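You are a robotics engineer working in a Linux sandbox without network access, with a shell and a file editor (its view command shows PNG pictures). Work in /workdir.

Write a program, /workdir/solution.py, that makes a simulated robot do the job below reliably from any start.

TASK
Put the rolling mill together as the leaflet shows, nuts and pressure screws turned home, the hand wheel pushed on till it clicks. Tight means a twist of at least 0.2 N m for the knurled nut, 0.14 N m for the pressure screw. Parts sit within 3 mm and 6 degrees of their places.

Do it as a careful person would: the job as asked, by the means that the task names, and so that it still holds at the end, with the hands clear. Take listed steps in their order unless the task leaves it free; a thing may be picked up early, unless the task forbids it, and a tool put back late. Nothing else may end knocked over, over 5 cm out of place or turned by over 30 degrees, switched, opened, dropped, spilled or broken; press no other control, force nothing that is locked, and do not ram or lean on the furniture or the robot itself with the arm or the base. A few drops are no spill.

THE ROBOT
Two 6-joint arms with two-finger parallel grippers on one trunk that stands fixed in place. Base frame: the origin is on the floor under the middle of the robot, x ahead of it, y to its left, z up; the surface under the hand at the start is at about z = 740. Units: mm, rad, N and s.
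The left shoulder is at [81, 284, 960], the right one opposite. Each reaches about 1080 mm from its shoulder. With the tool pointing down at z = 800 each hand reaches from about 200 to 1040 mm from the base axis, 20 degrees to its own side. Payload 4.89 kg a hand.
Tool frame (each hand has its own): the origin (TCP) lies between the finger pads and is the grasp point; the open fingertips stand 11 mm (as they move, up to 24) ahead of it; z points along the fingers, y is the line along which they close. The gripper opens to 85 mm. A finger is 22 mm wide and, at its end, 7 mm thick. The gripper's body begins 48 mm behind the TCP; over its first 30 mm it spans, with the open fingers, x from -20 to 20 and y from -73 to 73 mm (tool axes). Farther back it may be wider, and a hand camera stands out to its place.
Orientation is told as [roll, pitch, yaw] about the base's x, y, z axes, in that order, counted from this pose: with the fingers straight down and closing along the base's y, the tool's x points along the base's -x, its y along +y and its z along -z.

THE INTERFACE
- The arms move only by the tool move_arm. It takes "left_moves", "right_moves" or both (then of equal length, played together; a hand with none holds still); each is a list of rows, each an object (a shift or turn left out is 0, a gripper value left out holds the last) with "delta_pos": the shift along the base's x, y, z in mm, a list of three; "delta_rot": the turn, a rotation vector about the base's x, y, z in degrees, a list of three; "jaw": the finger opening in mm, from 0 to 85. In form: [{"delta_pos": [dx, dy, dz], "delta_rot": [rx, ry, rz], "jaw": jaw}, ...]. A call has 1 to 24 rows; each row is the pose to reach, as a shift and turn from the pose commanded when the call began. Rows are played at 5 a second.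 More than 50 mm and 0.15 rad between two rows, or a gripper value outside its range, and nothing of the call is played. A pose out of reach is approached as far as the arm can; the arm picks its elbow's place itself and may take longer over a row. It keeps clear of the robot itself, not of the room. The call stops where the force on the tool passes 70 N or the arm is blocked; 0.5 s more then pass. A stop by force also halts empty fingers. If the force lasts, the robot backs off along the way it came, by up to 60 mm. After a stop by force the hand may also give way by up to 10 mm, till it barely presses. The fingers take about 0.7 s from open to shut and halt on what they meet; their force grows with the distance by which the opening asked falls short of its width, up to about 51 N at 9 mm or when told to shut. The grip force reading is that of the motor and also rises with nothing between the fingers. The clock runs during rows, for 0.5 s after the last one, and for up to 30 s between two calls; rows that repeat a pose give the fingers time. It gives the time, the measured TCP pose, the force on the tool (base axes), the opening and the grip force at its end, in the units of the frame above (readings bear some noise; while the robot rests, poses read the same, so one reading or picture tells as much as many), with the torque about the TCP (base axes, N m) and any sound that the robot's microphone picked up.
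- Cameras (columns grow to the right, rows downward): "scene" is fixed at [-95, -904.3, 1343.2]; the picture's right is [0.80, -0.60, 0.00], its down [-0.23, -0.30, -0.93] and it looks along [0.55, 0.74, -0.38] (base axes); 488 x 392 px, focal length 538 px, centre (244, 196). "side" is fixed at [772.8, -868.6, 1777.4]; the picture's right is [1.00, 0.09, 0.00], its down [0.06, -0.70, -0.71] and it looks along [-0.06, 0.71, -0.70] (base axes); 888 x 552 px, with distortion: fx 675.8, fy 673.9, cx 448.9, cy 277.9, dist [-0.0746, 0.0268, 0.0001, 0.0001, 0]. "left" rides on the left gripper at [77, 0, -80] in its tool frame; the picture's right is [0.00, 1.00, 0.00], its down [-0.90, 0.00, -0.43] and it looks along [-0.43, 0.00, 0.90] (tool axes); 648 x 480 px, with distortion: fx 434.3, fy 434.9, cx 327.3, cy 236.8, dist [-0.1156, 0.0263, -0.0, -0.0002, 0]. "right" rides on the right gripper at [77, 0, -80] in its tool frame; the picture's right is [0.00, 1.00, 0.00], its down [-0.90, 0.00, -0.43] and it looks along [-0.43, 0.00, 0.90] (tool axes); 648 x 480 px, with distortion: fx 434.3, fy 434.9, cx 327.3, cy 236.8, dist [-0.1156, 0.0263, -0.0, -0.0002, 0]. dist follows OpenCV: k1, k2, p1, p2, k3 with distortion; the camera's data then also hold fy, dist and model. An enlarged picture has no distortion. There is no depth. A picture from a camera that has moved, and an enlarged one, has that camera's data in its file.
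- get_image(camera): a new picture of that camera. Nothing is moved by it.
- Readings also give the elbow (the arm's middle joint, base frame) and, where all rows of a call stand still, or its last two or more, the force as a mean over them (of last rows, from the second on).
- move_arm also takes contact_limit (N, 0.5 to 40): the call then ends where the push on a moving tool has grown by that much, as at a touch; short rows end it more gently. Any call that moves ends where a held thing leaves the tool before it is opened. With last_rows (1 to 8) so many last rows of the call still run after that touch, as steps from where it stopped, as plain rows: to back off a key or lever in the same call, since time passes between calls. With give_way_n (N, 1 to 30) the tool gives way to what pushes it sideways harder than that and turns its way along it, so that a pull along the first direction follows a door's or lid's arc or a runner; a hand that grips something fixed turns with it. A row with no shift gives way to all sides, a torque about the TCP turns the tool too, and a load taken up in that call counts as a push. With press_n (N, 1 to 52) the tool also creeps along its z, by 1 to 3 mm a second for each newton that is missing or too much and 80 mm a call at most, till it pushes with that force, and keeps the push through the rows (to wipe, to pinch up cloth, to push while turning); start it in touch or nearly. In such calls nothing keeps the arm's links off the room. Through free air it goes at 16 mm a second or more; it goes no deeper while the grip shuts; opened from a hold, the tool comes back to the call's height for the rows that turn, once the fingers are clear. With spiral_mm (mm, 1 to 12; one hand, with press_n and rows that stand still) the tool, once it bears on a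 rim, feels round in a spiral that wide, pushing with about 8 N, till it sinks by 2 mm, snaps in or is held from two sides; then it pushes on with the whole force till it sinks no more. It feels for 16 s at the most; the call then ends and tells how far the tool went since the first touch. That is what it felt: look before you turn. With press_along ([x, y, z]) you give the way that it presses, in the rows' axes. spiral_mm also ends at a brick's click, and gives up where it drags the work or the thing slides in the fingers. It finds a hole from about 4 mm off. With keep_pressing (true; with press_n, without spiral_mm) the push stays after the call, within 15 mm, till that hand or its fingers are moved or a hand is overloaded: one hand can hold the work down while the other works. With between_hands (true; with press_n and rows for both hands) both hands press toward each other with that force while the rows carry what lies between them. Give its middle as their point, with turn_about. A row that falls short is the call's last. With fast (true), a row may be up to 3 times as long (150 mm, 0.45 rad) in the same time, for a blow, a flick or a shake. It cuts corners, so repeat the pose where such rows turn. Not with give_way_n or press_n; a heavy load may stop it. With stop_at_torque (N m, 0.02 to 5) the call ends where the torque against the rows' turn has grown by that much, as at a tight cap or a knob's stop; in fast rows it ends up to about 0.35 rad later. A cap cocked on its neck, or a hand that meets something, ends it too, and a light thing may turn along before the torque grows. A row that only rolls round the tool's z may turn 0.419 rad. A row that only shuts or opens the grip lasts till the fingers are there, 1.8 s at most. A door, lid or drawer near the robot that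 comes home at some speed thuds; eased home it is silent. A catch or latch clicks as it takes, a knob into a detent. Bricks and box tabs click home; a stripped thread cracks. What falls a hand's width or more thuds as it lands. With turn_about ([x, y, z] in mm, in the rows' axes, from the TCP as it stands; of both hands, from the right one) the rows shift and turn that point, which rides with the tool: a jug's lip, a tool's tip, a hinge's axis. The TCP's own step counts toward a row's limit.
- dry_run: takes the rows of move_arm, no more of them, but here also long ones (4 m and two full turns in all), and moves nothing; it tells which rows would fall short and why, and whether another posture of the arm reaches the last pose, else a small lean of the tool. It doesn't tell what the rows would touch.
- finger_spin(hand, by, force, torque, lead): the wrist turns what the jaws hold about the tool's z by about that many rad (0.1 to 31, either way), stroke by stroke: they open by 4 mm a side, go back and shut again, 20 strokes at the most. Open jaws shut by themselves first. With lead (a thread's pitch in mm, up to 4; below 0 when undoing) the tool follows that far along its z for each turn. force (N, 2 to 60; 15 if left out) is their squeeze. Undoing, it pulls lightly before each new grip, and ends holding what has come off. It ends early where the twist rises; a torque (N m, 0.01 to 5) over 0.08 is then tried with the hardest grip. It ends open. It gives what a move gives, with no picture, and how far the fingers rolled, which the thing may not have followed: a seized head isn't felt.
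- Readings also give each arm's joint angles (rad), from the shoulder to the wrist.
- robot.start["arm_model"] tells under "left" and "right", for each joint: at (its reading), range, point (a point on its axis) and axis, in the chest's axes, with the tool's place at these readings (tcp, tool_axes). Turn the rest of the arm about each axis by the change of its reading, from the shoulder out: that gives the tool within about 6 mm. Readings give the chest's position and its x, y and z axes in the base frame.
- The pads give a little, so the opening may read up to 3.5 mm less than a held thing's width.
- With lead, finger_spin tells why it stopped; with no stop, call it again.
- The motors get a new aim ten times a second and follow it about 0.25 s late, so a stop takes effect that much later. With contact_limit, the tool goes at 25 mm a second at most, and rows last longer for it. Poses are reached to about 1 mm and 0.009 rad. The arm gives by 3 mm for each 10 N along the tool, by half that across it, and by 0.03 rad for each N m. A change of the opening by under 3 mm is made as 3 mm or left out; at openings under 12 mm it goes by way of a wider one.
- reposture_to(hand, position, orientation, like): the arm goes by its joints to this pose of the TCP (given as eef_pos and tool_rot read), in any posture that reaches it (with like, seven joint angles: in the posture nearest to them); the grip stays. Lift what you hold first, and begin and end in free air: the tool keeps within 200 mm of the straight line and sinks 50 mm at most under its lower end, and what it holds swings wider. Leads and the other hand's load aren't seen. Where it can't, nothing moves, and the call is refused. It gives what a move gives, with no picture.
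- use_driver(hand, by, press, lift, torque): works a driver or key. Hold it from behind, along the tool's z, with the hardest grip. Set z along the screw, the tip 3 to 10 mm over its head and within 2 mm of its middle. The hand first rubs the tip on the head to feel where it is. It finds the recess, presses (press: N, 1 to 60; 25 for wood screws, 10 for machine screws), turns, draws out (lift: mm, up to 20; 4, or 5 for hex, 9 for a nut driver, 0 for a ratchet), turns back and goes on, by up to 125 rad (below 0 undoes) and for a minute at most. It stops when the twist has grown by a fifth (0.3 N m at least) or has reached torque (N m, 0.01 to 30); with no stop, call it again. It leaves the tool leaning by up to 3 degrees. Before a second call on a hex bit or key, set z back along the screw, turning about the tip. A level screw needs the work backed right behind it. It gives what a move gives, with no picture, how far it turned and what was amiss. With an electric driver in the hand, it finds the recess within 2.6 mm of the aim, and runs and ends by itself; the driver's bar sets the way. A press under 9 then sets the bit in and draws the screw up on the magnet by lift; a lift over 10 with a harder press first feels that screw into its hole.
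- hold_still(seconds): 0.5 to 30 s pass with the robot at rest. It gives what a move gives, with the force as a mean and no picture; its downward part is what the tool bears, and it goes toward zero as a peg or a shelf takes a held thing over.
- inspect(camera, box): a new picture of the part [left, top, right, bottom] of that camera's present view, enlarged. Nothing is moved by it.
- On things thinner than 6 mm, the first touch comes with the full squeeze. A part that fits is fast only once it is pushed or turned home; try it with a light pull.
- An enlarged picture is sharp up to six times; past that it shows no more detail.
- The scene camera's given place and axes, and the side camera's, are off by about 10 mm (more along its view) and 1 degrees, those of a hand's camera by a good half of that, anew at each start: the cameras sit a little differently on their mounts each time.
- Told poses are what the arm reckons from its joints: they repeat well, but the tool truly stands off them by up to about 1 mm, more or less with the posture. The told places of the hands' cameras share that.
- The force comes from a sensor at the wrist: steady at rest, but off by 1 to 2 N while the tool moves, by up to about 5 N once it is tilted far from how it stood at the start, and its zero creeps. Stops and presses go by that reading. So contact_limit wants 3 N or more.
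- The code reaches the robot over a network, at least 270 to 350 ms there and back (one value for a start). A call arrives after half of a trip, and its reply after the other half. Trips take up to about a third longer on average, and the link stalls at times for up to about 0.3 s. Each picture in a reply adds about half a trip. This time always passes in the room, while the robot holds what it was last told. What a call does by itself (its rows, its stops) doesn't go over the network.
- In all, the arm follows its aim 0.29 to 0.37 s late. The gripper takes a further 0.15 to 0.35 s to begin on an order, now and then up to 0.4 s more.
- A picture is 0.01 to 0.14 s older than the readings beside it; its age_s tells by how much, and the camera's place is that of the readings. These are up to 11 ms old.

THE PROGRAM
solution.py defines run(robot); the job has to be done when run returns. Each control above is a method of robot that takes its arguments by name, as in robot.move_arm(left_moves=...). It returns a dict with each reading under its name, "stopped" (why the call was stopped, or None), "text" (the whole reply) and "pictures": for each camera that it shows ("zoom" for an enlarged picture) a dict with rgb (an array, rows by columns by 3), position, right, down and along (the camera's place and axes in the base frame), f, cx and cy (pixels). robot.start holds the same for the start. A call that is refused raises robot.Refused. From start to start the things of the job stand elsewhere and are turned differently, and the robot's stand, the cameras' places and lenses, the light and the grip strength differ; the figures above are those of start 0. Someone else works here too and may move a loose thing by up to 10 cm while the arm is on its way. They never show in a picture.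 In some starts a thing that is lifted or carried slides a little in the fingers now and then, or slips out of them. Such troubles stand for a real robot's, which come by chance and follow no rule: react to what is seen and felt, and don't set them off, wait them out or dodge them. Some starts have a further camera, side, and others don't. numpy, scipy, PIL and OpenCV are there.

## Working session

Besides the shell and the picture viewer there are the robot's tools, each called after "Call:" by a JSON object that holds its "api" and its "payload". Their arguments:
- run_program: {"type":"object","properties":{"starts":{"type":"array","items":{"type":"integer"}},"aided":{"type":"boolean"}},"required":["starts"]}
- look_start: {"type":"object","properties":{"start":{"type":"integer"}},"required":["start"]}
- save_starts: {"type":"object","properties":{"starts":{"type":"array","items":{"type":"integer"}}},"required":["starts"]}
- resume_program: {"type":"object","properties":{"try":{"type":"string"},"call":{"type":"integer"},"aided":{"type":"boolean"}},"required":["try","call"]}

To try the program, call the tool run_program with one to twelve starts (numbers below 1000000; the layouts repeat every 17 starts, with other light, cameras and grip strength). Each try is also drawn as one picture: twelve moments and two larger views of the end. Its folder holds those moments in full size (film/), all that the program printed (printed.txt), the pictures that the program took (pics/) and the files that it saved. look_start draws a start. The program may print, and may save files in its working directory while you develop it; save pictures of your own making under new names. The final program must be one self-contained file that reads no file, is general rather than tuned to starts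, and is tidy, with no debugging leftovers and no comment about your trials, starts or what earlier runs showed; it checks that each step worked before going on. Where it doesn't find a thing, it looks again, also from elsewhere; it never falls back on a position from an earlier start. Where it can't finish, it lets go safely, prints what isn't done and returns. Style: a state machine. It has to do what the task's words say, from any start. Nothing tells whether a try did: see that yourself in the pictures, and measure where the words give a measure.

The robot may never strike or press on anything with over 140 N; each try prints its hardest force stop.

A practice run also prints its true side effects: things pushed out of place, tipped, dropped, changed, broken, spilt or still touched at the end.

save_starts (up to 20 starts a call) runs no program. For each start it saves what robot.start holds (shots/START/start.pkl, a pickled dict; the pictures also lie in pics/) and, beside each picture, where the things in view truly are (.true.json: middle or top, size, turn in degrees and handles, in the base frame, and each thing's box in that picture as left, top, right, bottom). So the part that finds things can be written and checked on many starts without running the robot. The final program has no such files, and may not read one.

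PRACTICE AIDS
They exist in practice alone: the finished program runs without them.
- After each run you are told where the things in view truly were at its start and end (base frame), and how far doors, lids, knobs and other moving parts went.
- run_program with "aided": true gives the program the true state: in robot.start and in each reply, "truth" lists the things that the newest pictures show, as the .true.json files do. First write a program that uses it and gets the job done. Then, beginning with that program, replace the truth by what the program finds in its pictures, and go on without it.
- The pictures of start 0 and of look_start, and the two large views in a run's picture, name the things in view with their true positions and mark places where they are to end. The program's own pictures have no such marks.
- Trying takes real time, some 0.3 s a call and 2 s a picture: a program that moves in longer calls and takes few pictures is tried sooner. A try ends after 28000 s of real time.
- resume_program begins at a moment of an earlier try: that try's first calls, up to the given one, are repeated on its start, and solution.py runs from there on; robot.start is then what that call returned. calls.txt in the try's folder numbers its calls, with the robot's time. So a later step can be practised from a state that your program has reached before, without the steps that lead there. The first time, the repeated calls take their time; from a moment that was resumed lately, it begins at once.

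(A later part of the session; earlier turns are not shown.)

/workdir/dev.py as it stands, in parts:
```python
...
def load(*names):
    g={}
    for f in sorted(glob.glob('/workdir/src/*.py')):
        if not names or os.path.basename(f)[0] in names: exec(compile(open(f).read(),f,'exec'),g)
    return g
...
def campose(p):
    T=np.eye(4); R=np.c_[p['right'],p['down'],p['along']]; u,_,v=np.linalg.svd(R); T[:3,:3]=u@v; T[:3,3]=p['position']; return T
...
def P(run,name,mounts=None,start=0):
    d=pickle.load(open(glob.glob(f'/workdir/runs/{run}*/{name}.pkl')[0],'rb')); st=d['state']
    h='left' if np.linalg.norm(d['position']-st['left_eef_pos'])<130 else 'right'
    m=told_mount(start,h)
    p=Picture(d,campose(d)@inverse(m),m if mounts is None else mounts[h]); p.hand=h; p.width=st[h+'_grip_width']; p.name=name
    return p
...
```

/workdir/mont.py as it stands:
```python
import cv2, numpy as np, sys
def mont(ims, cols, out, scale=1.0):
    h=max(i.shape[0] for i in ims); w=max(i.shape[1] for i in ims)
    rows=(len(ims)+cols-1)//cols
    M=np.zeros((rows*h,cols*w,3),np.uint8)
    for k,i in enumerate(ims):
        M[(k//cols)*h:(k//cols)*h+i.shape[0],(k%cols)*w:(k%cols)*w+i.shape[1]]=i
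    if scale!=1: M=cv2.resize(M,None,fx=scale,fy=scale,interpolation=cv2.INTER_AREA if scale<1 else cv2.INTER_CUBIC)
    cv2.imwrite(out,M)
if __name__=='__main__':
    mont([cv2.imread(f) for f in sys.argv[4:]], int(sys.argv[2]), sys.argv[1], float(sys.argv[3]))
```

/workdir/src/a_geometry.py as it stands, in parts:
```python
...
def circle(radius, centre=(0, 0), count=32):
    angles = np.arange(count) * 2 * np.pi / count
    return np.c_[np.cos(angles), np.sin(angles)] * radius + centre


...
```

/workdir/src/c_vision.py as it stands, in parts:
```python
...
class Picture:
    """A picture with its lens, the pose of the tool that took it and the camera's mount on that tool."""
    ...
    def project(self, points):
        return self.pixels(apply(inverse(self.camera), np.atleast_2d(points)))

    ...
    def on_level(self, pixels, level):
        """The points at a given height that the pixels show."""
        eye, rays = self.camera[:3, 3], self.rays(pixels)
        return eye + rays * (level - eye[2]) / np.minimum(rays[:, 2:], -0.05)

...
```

View /workdir/start0/pics/000_side.png

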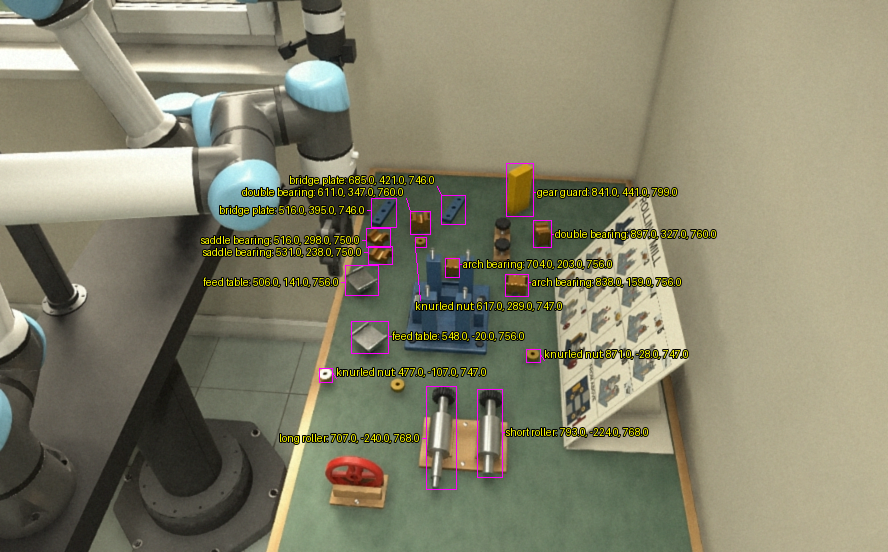

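```bash
cd /workdir && ls view runs runs/*; ls start0/pics shots/0 shots/0/pics
```

```text
runs:
002_start0
003_start0
004_start0
005_start0
006_start0
007_start0
008_start0

runs/002_start0:
a0.pkl
a0.png
a1.pkl
a1.png
calls.txt
film
film.png
pics
printed.txt
solution.py
z0.pkl
z0.png
z1.pkl
z1.png
z10.pkl
z10.png
z11.pkl
z11.png
z2.pkl
z2.png
z3.pkl
z3.png
z4.pkl
z4.png
z5.pkl
z5.png
z6.pkl
z6.png
z7.pkl
z7.png
z8.pkl
z8.png
z9.pkl
z9.png

runs/003_start0:
a1.pkl
a1.png
calls.txt
film
film.png
pics
printed.txt
solution.py
z0.pkl
z0.png
z1.pkl
z1.png
z10.pkl
z10.png
z11.pkl
z11.png
z2.pkl
z2.png
z3.pkl
z3.png
z4.pkl
z4.png
z5.pkl
z5.png
z6.pkl
z6.png
z7.pkl
z7.png
z8.pkl
z8.png
z9.pkl
z9.png

runs/004_start0:
a1.pkl
a1.png
arch_a.pkl
arch_a.png
arch_top.pkl
arch_top.png
br_top.pkl
br_top.png
calls.txt
dbl_a.pkl
dbl_a.png
dbl_b.pkl
dbl_b.png
dbl_top.pkl
dbl_top.png
f_front.pkl
f_front.png
f_left.pkl
f_left.png
f_right.pkl
f_right.png
f_right2.pkl
f_right2.png
f_top.pkl
f_top.png
feed_a.pkl
feed_a.png
feed_b.pkl
feed_b.png
feed_top.pkl
feed_top.png
film
film.png
g_a.pkl
g_a.png
g_b.pkl
g_b.png
g_top.pkl
g_top.png
pics
printed.txt
rol_front.pkl
rol_front.png
rol_side.pkl
rol_side.png
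rol_top.pkl
rol_top.png
sad_a.pkl
sad_a.png
sad_top.pkl
sad_top.png
scr_front.pkl
scr_front.png
scr_top.pkl
scr_top.png
solution.py
wh_a.pkl
wh_a.png
wh_b.pkl
wh_b.png
wh_top.pkl
wh_top.png
z0.pkl
z0.png
z1.pkl
z1.png
z2.pkl
z2.png
z3.pkl
z3.png

runs/005_start0:
Fl0.pkl
Fl0.png
Fl1.pkl
Fl1.png
Fl2.pkl
Fl2.png
Fl3.pkl
Fl3.png
Fl4.pkl
Fl4.png
Fl5.pkl
Fl5.png
Fl6.pkl
Fl6.png
Fl7.pkl
Fl7.png
Fr0.pkl
Fr0.png
Fr1.pkl
Fr1.png
Fr2.pkl
Fr2.png
Fr3.pkl
Fr3.png
Fr4.pkl
Fr4.png
Fr5.pkl
Fr5.png
Gl0.pkl
Gl0.png
Gl25.pkl
Gl25.png
Gl50.pkl
Gl50.png
Gl85.pkl
Gl85.png
Gr0.pkl
Gr0.png
Gr25.pkl
Gr25.png
Gr50.pkl
Gr50.png
Gr85.pkl
Gr85.png
Gzl0.pkl
Gzl0.png
Gzl25.pkl
Gzl25.png
Gzl50.pkl
Gzl50.png
Gzl85.pkl
Gzl85.png
Gzr0.pkl
Gzr0.png
Gzr25.pkl
Gzr25.png
Gzr50.pkl
Gzr50.png
Gzr85.pkl
Gzr85.png
calls.txt
film
film.png
grip_a.pkl
grip_a.png
grip_b.pkl
grip_b.png
grip_c.pkl
grip_c.png
pics
printed.txt
room0.pkl
room0.png
room1.pkl
room1.png
room2.pkl
room2.png
solution.py

runs/006_start0:
arch0.pkl
arch0.png
arch1.pkl
arch1.png
arch2.pkl
arch2.png
arch3.pkl
arch3.png
calls.txt
dbl0.pkl
dbl0.png
dbl1.pkl
dbl1.png
dbl2.pkl
dbl2.png
dbl3.pkl
dbl3.png
dbl4.pkl
dbl4.png
feed0.pkl
feed0.png
feed1.pkl
feed1.png
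feed2.pkl
feed2.png
feed3.pkl
feed3.png
feed4.pkl
feed4.png
film
film.png
gear0.pkl
gear0.png
gear1.pkl
gear1.png
gear2.pkl
gear2.png
guard0.pkl
guard0.png
guard1.pkl
guard1.png
guard2.pkl
guard2.png
guard3.pkl
guard3.png
guard4.pkl
guard4.png
nut0.pkl
nut0.png
nut1.pkl
nut1.png
nut2.pkl
nut2.png
nut3.pkl
nut3.png
pics
plate0.pkl
plate0.png
plate1.pkl
plate1.png
plate2.pkl
plate2.png
plate3.pkl
plate3.png
pocket0.pkl
pocket0.png
pocket1.pkl
pocket1.png
pocket2.pkl
pocket2.png
pocket3.pkl
pocket3.png
pocket4.pkl
pocket4.png
post0.pkl
post0.png
post1.pkl
post1.png
post2.pkl
post2.png
post3.pkl
post3.png
post4.pkl
post4.png
printed.txt
roll0.pkl
roll0.png
roll1.pkl
roll1.png
roll2.pkl
roll2.png
sad0.pkl
sad0.png
sad1.pkl
sad1.png
sad2.pkl
sad2.png
sad3.pkl
sad3.png
sad4.pkl
sad4.png
screw0.pkl
screw0.png
screw1.pkl
screw1.png
screw2.pkl
screw2.png
screw3.pkl
screw3.png
solution.py
tenon0.pkl
tenon0.png
tenon1.pkl
tenon1.png
tenon2.pkl
tenon2.png
tenon3.pkl
tenon3.png
tenon4.pkl
tenon4.png
tip0.pkl
tip0.png
tip1.pkl
tip1.png
tip2.pkl
tip2.png
tip3.pkl
tip3.png
wheel0.pkl
wheel0.png
wheel1.pkl
wheel1.png
wheel2.pkl
wheel2.png
wheel3.pkl
wheel3.png
wheel4.pkl
wheel4.png
wheelb0.pkl
wheelb0.png
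wheelb1.pkl
wheelb1.png

runs/007_start0:
calls.txt
film
film.png
pics
printed.txt
scene.pkl
scene.png
side.pkl
side.png
solution.py
w0.pkl
w0.png
w1.pkl
w1.png
w2.pkl
w2.png
w3.pkl
w3.png
w4.pkl
w4.png
w5.pkl
w5.png

runs/008_start0:
calls.txt
film
film.png
held.pkl
held.png
hover0.pkl
hover0.png
hover1.pkl
hover1.png
hover2.pkl
hover2.png
in0.pkl
in0.png
in1.pkl
in1.png
out.pkl
out.png
pics
pre.pkl
pre.png
printed.txt
side.pkl
side.png
solution.py

view:
a.png
b.png
c.png
d.png
e.png
leaf.png
shots/0:
pics
start.pkl

shots/0/pics:
000_left.json
000_left.png
000_left.true.json
000_right.json
000_right.png
000_right.true.json
000_scene.json
000_scene.png
000_scene.true.json
000_side.json
000_side.png
000_side.true.json

start0/pics:
000_left.json
000_left.png
000_right.json
000_right.png
000_scene.json
000_scene.png
000_side.json
000_side.png
```

View /workdir/view/leaf.png

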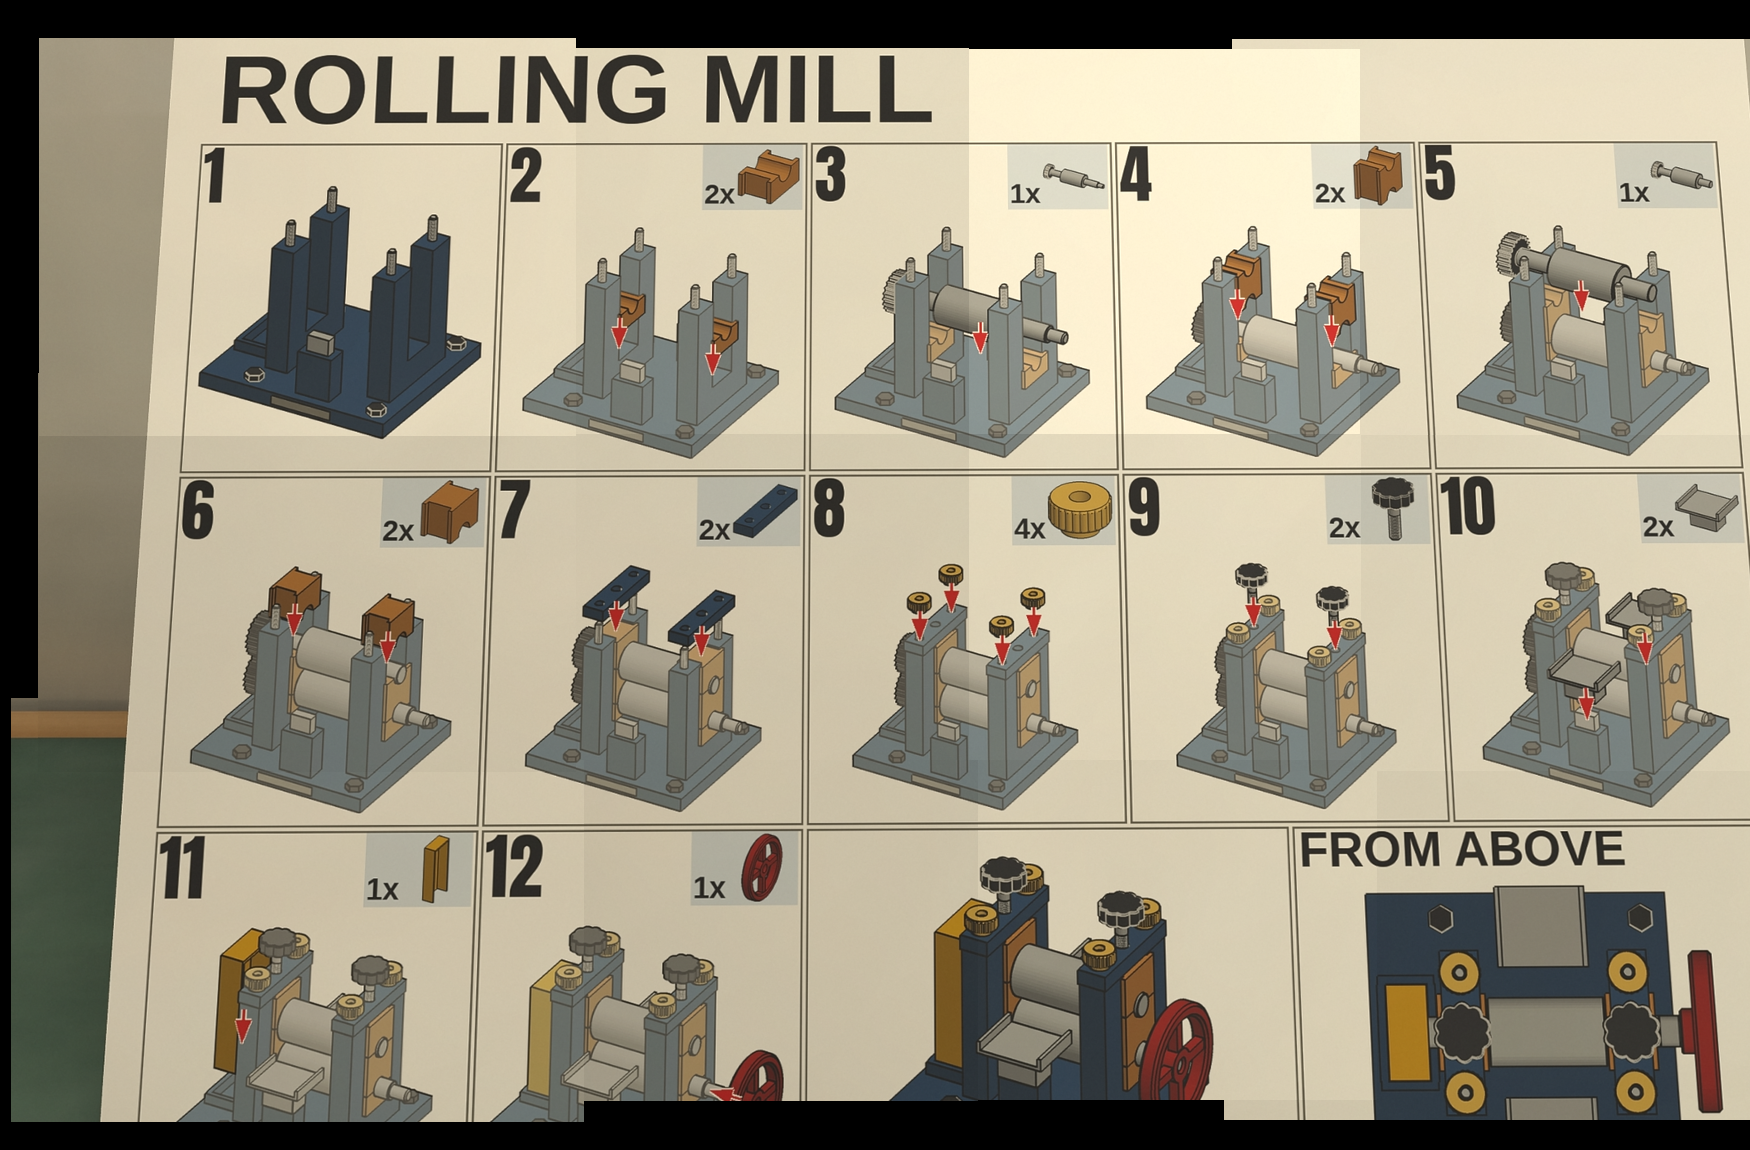

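```bash
cd /workdir && sed -n '/^def run/,$p' runs/008_start0/solution.py; cut -c1-600 runs/008_start0/printed.txt | head -40; cat runs/008_start0/calls.txt | cut -c1-200; python3 -c "
import pickle
s=pickle.load(open('shots/0/start.pkl','rb'))
print(s.keys()); print(s['arm_model']); print({k:(v if k!='rgb' else v.shape) for k,v in s['pictures']['left'].items()})"
```

```text
def run(robot):
    b=B(robot)
    h='left'
    def show(tag,r): print(tag,r['clock'],r[h+'_eef_pos'],r[h+'_tool_rot'],r[h+'_ft_force'],r[h+'_wrist_torque'],r[h+'_grip_width'],r[h+'_gripper_force'],r['stopped'])
    def exact(p,R,n=3,tag=''):
        for i in range(n): show(f'{tag}{i}',b.go(h,p,R))
    b.go('right',[500,-400,1080],RD(0,0,0))
    exact([530.3,238.4,850],RD(0,0,-15.5),4,'pre')
    for d in ([.3,0,0],[.3,0,0],[-.3,0,0],[-.3,0,0],[0,.3,0],[0,.3,0],[0,-.6,0],[0,0,-5],[0,0,-5],[0,0,5],[0,0,5]):
        show(str(d),b.up(robot.move_arm(left_moves=[dict(delta_pos=d)])))
    show('hold',b.up(robot.hold_still(seconds=1)))
    b.go(h,jaw=50); b.snap(h,'pre')
    exact([530.3,238.4,767],RD(0,0,-15.5),2,'down')
    r=b.up(robot.move_arm(left_moves=[dict(jaw=0)])); show('shut',r); print(r['text'])
    show('hold',b.up(robot.hold_still(seconds=.5)))
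    show('lift',b.go(h,[530.3,238.4,800],RD(0,0,-15.5))); b.snap(h,'held')
    b.go(h,[560,200,950],RD())
    exact([699.3,102.5,935],RD(),2,'hover'); b.snap(h,'hover0')
    exact([699.3,102.5,910],RD(),3,'hover'); b.snap(h,'hover1'); b.snap(h,'hover2',[177,200,477,420])
    r=b.go(h,[699.3,102.5,809],RD(),contact_limit=6); show('ins',r); print(r['text'])
    b.snap(h,'in0'); b.snap('side','side',[380,200,520,330])
    r=b.up(robot.move_arm(left_moves=[dict(jaw=40)])); show('open',r)
    b.snap(h,'in1')
    show('up',b.go(h,b.pos(h)+[0,0,90])); b.snap(h,'out')
pre0 4.7 [530.2, 238.7, 849.9] [0.002, 0.005, -0.271] [0.3, 0.1, 0.7] [-0.01, 0.04, 0.01] 85.1 0.1 None
pre1 5.8 [530.7, 238.1, 850.0] [-0.002, -0.005, -0.269] [-0.1, 0.1, 0.3] [-0.01, -0.02, 0.02] 85.1 0.1 None
pre2 7.0 [529.5, 238.7, 849.9] [0.002, 0.004, -0.27] [0.2, 0.4, 0.4] [-0.06, 0.03, 0.01] 85.1 0.1 None
pre3 8.1 [530.5, 238.1, 849.9] [-0.002, -0.005, -0.27] [-0.2, 0.1, 0.4] [-0.02, -0.03, 0.0] 85.1 0.1 None
[0.3, 0, 0] 9.2 [530.4, 238.1, 849.9] [-0.002, -0.005, -0.27] [-0.4, 0.6, 0.2] [-0.08, -0.05, 0.0] 85.1 0.0 None
[0.3, 0, 0] 10.3 [531.8, 238.2, 849.8] [-0.002, -0.005, -0.27] [-0.1, 0.3, 0.5] [-0.04, 0.0, 0.0] 85.1 0.0 None
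[-0.3, 0, 0] 11.5 [531.8, 238.2, 849.8] [-0.002, -0.005, -0.27] [0.0, 0.3, 0.3] [-0.05, 0.02, 0.01] 85.1 0.0 None
[-0.3, 0, 0] 12.6 [530.4, 238.1, 849.9] [-0.002, -0.005, -0.27] [-0.4, -0.2, 0.3] [0.03, -0.05, 0.01] 85.1 0.0 None
[0, 0.3, 0] 13.8 [530.5, 238.2, 849.9] [-0.002, -0.005, -0.27] [0.2, -0.3, 0.2] [0.04, 0.04, 0.0] 85.1 0.0 None
[0, 0.3, 0] 14.9 [531.0, 238.9, 849.9] [-0.002, -0.005, -0.27] [-0.1, -0.1, -0.1] [0.0, -0.02, 0.01] 85.1 0.0 None
[0, -0.6, 0] 16.1 [531.0, 238.8, 849.9] [-0.002, -0.005, -0.27] [-0.3, 0.0, 0.1] [-0.01, -0.06, 0.02] 85.1 0.1 None
[0, 0, -5] 17.2 [530.5, 238.0, 845.9] [-0.002, -0.005, -0.27] [0.1, 0.1, 0.5] [-0.01, 0.01, 0.02] 85.1 0.0 None
[0, 0, -5] 18.3 [530.4, 237.9, 840.6] [-0.002, -0.005, -0.27] [0.1, 0.0, 0.8] [0.01, 0.0, 0.01] 85.1 0.0 None
[0, 0, 5] 19.4 [530.4, 237.9, 846.1] [-0.002, -0.005, -0.27] [0.4, 0.0, 0.3] [0.0, 0.06, 0.0] 85.1 0.0 None
[0, 0, 5] 20.5 [530.1, 237.9, 850.5] [-0.002, -0.005, -0.27] [0.4, 0.3, 0.1] [-0.04, 0.06, -0.02] 85.1 0.0 None
hold 22.4 [530.3, 237.9, 850.6] [-0.002, -0.005, -0.27] [0.3, 0.2, 0.0] [-0.03, 0.04, 0.0] 85.1 0.0 None
down0 26.0 [530.6, 238.4, 766.5] [-0.003, 0.002, -0.271] [0.0, -0.1, 0.5] [0.01, -0.01, 0.01] 50.4 0.1 None
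down1 27.1 [530.6, 238.7, 767.6] [0.005, -0.003, -0.271] [0.0, -0.2, 0.6] [0.03, 0.0, 0.0] 50.4 0.0 None
shut 29.2 [530.5, 238.7, 767.6] [0.005, -0.003, -0.271] [-0.3, 0.4, 1.2] [0.0, 0.04, 0.0] 30.1 50.4 None
clock: 29.2
left_eef_pos: [530.5, 238.7, 767.6]
left_tool_rot: [0.005, -0.003, -0.271]
left_ft_force: [-0.3, 0.4, 1.2]
left_mean force: [0.21, 0.23, 0.56]
left_wrist_torque: [0.0, 0.04, 0.0]
left_grip_width: 30.1
left_gripper_force: 50.4
left_joint angles: [0.101, 0.442, 0.0, 2.152, 2.599, 1.576, -0.169]
left_elbow: [240.0, 394.8, 1344.0]
right_eef_pos: [499.8, -399.8, 1080.3]
right_tool_rot: [0.0, 0.001, 0.0]
right_ft_force: [-0.1, -0.3, 0.7]
right_mean force: [-0.05, -0.05, 0.64]
right_wrist_torque: [0.05, -0.03, 0.02]
right_grip_width: 85.1
right_gripper_force: 0.1
right_joint angles: [-0.262, -0.161, 0.0, 1.878, 1.716, 1.571, -0.264]
right_elbow: [-3.9, -396.1, 1380.0]
left joints allow a turn about the tool's z of: [2.793, -3.142]
chest position: [-0.1, -0.2, 960.2]
1 2.2 s move_arm
2 4.7 s move_arm
3 5.8 s move_arm
4 7.0 s move_arm
5 8.1 s move_arm
6 9.2 s move_arm
7 10.3 s move_arm
8 11.5 s move_arm
9 12.6 s move_arm
10 13.8 s move_arm
11 14.9 s move_arm
12 16.1 s move_arm
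13 17.2 s move_arm
14 18.3 s move_arm
15 19.4 s move_arm
16 20.5 s move_arm
17 22.4 s hold_still
18 24.1 s move_arm
19 24.5 s get_image
20 26.0 s move_arm
21 27.1 s move_arm
22 29.2 s move_arm
23 30.5 s hold_still
24 31.6 s move_arm
25 31.9 s get_image
26 33.8 s move_arm
27 35.5 s move_arm
28 36.7 s move_arm
29 37.0 s get_image
30 38.4 s move_arm
31 39.6 s move_arm
32 40.7 s move_arm
33 41.1 s get_image
34 41.5 s inspect
35 46.6 s move_arm
36 47.0 s get_image
37 47.5 s inspect
38 49.1 s move_arm
39 49.5 s get_image
40 51.0 s move_arm
41 51.3 s get_image
dict_keys(['stopped', 'text', 'clock', 'left_eef_pos', 'left_tool_rot', 'left_ft_force', 'left_wrist_torque', 'left_grip_width', 'left_gripper_force', 'left_joint angles', 'left_elbow', 'right_eef_pos', 'right_tool_rot', 'right_ft_force', 'right_wrist_torque', 'right_grip_width', 'right_gripper_force', 'right_joint angles', 'right_elbow', 'chest position', 'chest axes', 'pictures', 'arm_model'])
{'left': {'at': [-0.15621, -0.29758, 0.0, 1.96262, 1.66504, 1.57115, -0.15638], 'range': [[-2.96706, 2.96706], [-1.65806, 1.95477], [0.0, 0.0], [0.03491, 2.86234], [-1.15192, 4.76475], [-2.96706, 2.96706], [-3.05433, 3.05433]], 'point': [[60.0, 420.0, 0.0], [81.5, 283.7, 0.0], [81.5, 283.7, 0.0], [-62.0, 393.7, 406.3], [323.5, 454.4, 369.4], [343.3, 329.0, 369.4], [442.1, 344.6, 269.4]], 'axis': [[0.0, 0.0, -1.0], [-0.1556, 0.9878, 0.0], [0.0, 0.0, 0.0], [-0.1556, 0.9878, 0.0], [0.1556, -0.9878, 0.0], [0.9878, 0.1556, -0.0001], [0.0001, -0.0003, 1.0]], 'slides': [False, False, False, False, False, False, False], 'tcp': [442.0, 344.6, 127.4], 'tool_axes': [[-1.0, 0.0001, 0.0001], [0.0001, 1.0, 0.0003], [-0.0001, 0.0003, -1.0]]}, 'right': {'at': [0.31695, 0.16109, 0.0, 1.53502, 1.69821, 1.56853, 0.31625], 'range': [[-2.96706, 2.96706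], [-1.65806, 1.95477], [0.0, 0.0], [0.03491, 2.86234], [-1.15192, 4.76475], [-2.96706, 2.96706], [-3.05433, 3.05433]], 'point': [[60.0, -420.0, 0.0], [17.0, -288.9, 0.0], [17.0, -288.9, 0.0], [122.6, -392.1, 419.5], [492.1, -270.9, 370.6], [452.5, -150.2, 370.6], [547.7, -118.8, 270.8]], 'axis': [[0.0, 0.0, 1.0], [-0.3117, 0.9502, 0.0], [0.0, 0.0, 0.0], [-0.3117, 0.9502, 0.0], [0.3117, -0.9502, 0.0], [-0.9502, -0.3117, -0.0022], [0.0014, 0.0029, -1.0]], 'slides': [False, False, False, False, False, False, False], 'tcp': [547.9, -118.4, 128.7], 'tool_axes': [[-1.0, -0.0007, -0.0014], [-0.0007, 1.0, 0.0029], [0.0014, 0.0029, -1.0]]}}
{'position': array([ 364.1,  344.6, 1167.2]), 'right': array([9.0e-04, 1.0e+00, 1.7e-03]), 'down': array([ 0.9024, -0.0016,  0.4308]), 'along': array([ 0.4308,  0.0012, -0.9024]), 'f': 434.3, 'cx': 327.3, 'cy': 236.8, 'fy': 434.9, 'dist': array([-0.1156,  0.0263, -0.    , -0.0002,  0.    ]), 'model': 'radial', 'age_s': 0.029, 'rgb': (480, 648, 3)}
```

```bash
cd /workdir && python3 mont.py view/a.png 3 0.9 runs/006_start0/screw1.png runs/006_start0/screw2.png runs/006_start0/wheel1.png runs/006_start0/nut1.png runs/008_start0/hover1.png runs/005_start0/grip_a.png && python3 mont.py view/b.png 6 0.6 $(for s in $(seq 0 16); do echo shots/$s/pics/000_scene.png; done)
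```

```text
(no output)
```

View /workdir/view/a.png

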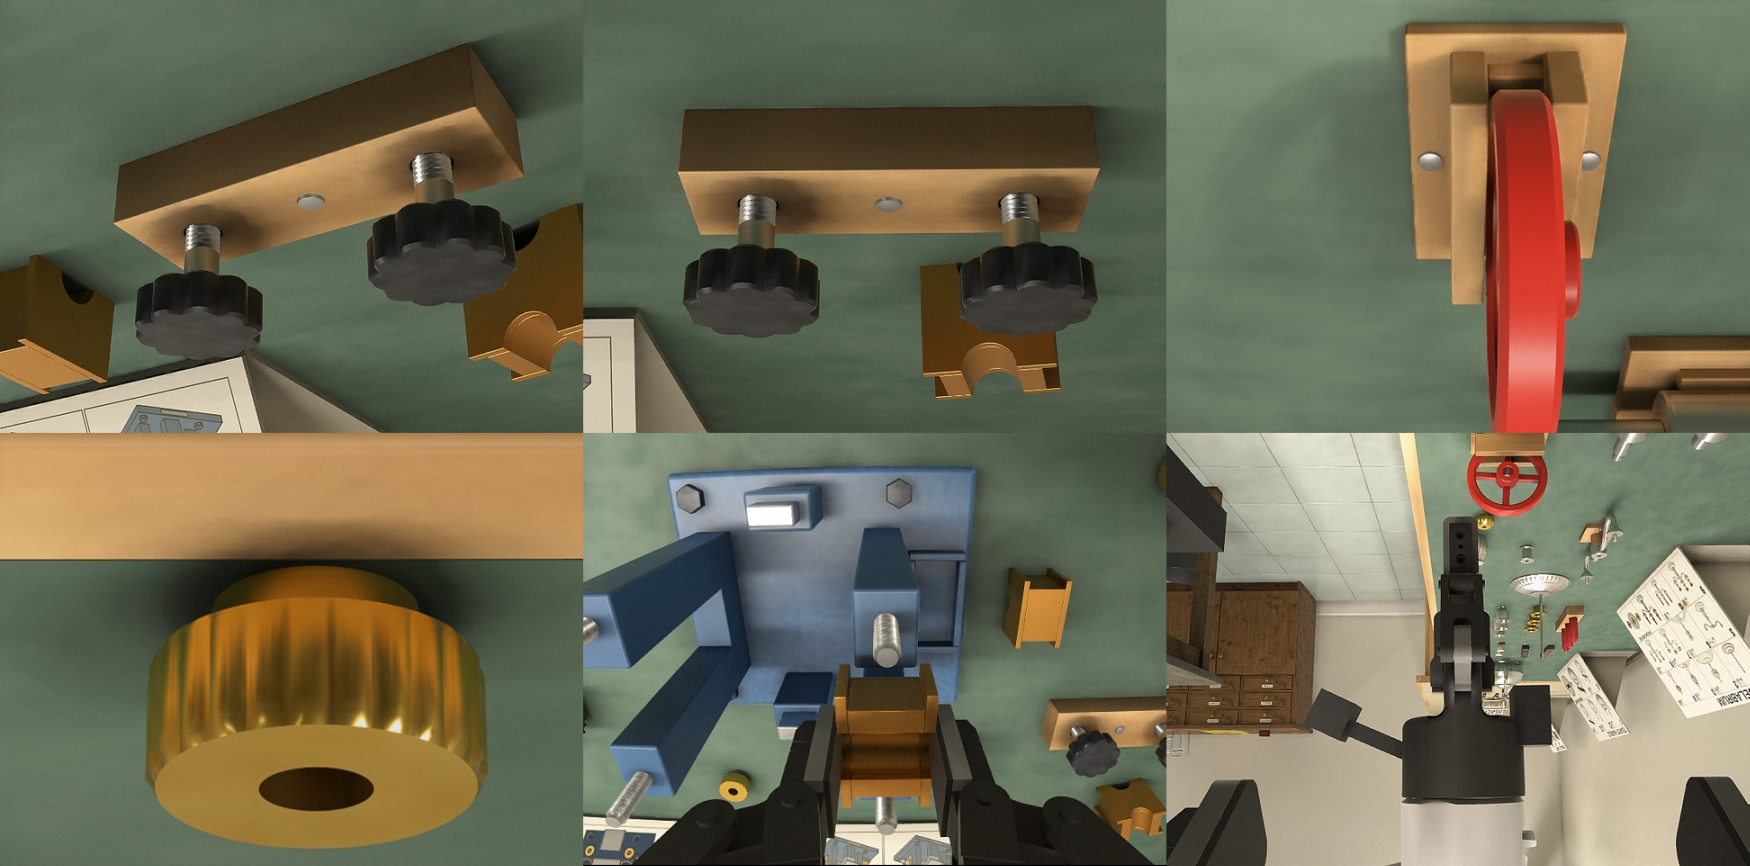

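View /workdir/view/b.png

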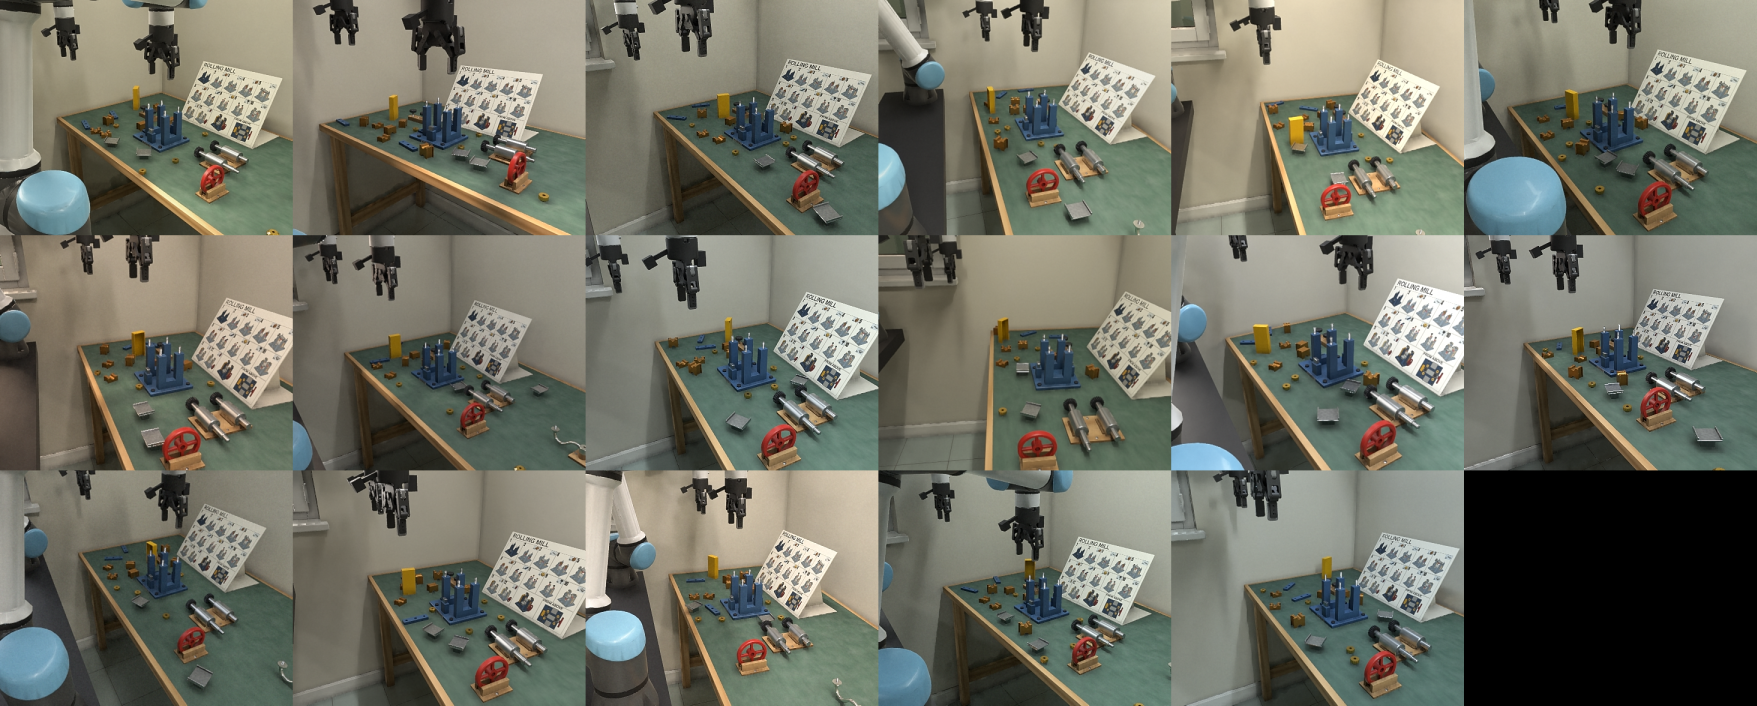

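```bash
cd /workdir && export OMP_NUM_THREADS=1 OPENBLAS_NUM_THREADS=1 && cat > t1.py <<'E'
from dev import *
M=pickle.load(open('mounts2.pkl','rb'))
o=[]
for n in ('006:screw1','006:screw2','006:screw3','004:scr_top'):
    p=P(*n.split(':'),M)
    g=np.mgrid[-25:25:.125,-25:25:.125].reshape(2,-1).T
    px=p.project(np.c_[g+(804,255),np.full(len(g),791.5)]).reshape(400,400,2).astype(np.float32)
    im=cv2.remap(p.rgb[...,::-1],px[...,0],px[...,1],cv2.INTER_CUBIC)
    im=(np.sqrt(im/255.)*255).astype(np.uint8)
    for r in (16,18): cv2.circle(im,(200,200),r*8,(0,0,255),1)
    o.append(im)
for n in ('006:wheelb0','006:wheelb1','004:wh_a','006:wheel3'):
    o.append(cv2.resize(P(*n.split(':'),M).rgb[...,::-1],(400,300)))
mont(o,4,'view/a.png',1)
# stand corners from the side camera
s=pickle.load(open('shots/0/start.pkl','rb')); d=s['pictures']['side']
p=Picture(d,np.eye(4),campose(d))
for z in (797,760): print(z,p.on_level(np.array([(240,200),(200,270),(140,400),(70,550),(65,300),(30,520)],float),z))
E
python3 t1.py; python3 mont.py view/b.png 2 0.9 shots/5/pics/000_side.png shots/3/pics/000_scene.png runs/005_start0/room0.png runs/005_start0/room1.png
```

```text
797 [[ 177.07  332.4   797.  ]
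 [ 164.93   93.46  797.  ]
 [ 171.48 -237.79  797.  ]
 [ 173.56 -511.15  797.  ]
 [ -84.68  -16.19  797.  ]
 [  88.06 -472.62  797.  ]]
760 [[ 154.59  377.72  760.  ]
 [ 141.99  129.76  760.  ]
 [ 148.79 -213.98  760.  ]
 [ 150.94 -497.66  760.  ]
 [-117.04   15.97  760.  ]
 [  62.22 -457.67  760.  ]]
```

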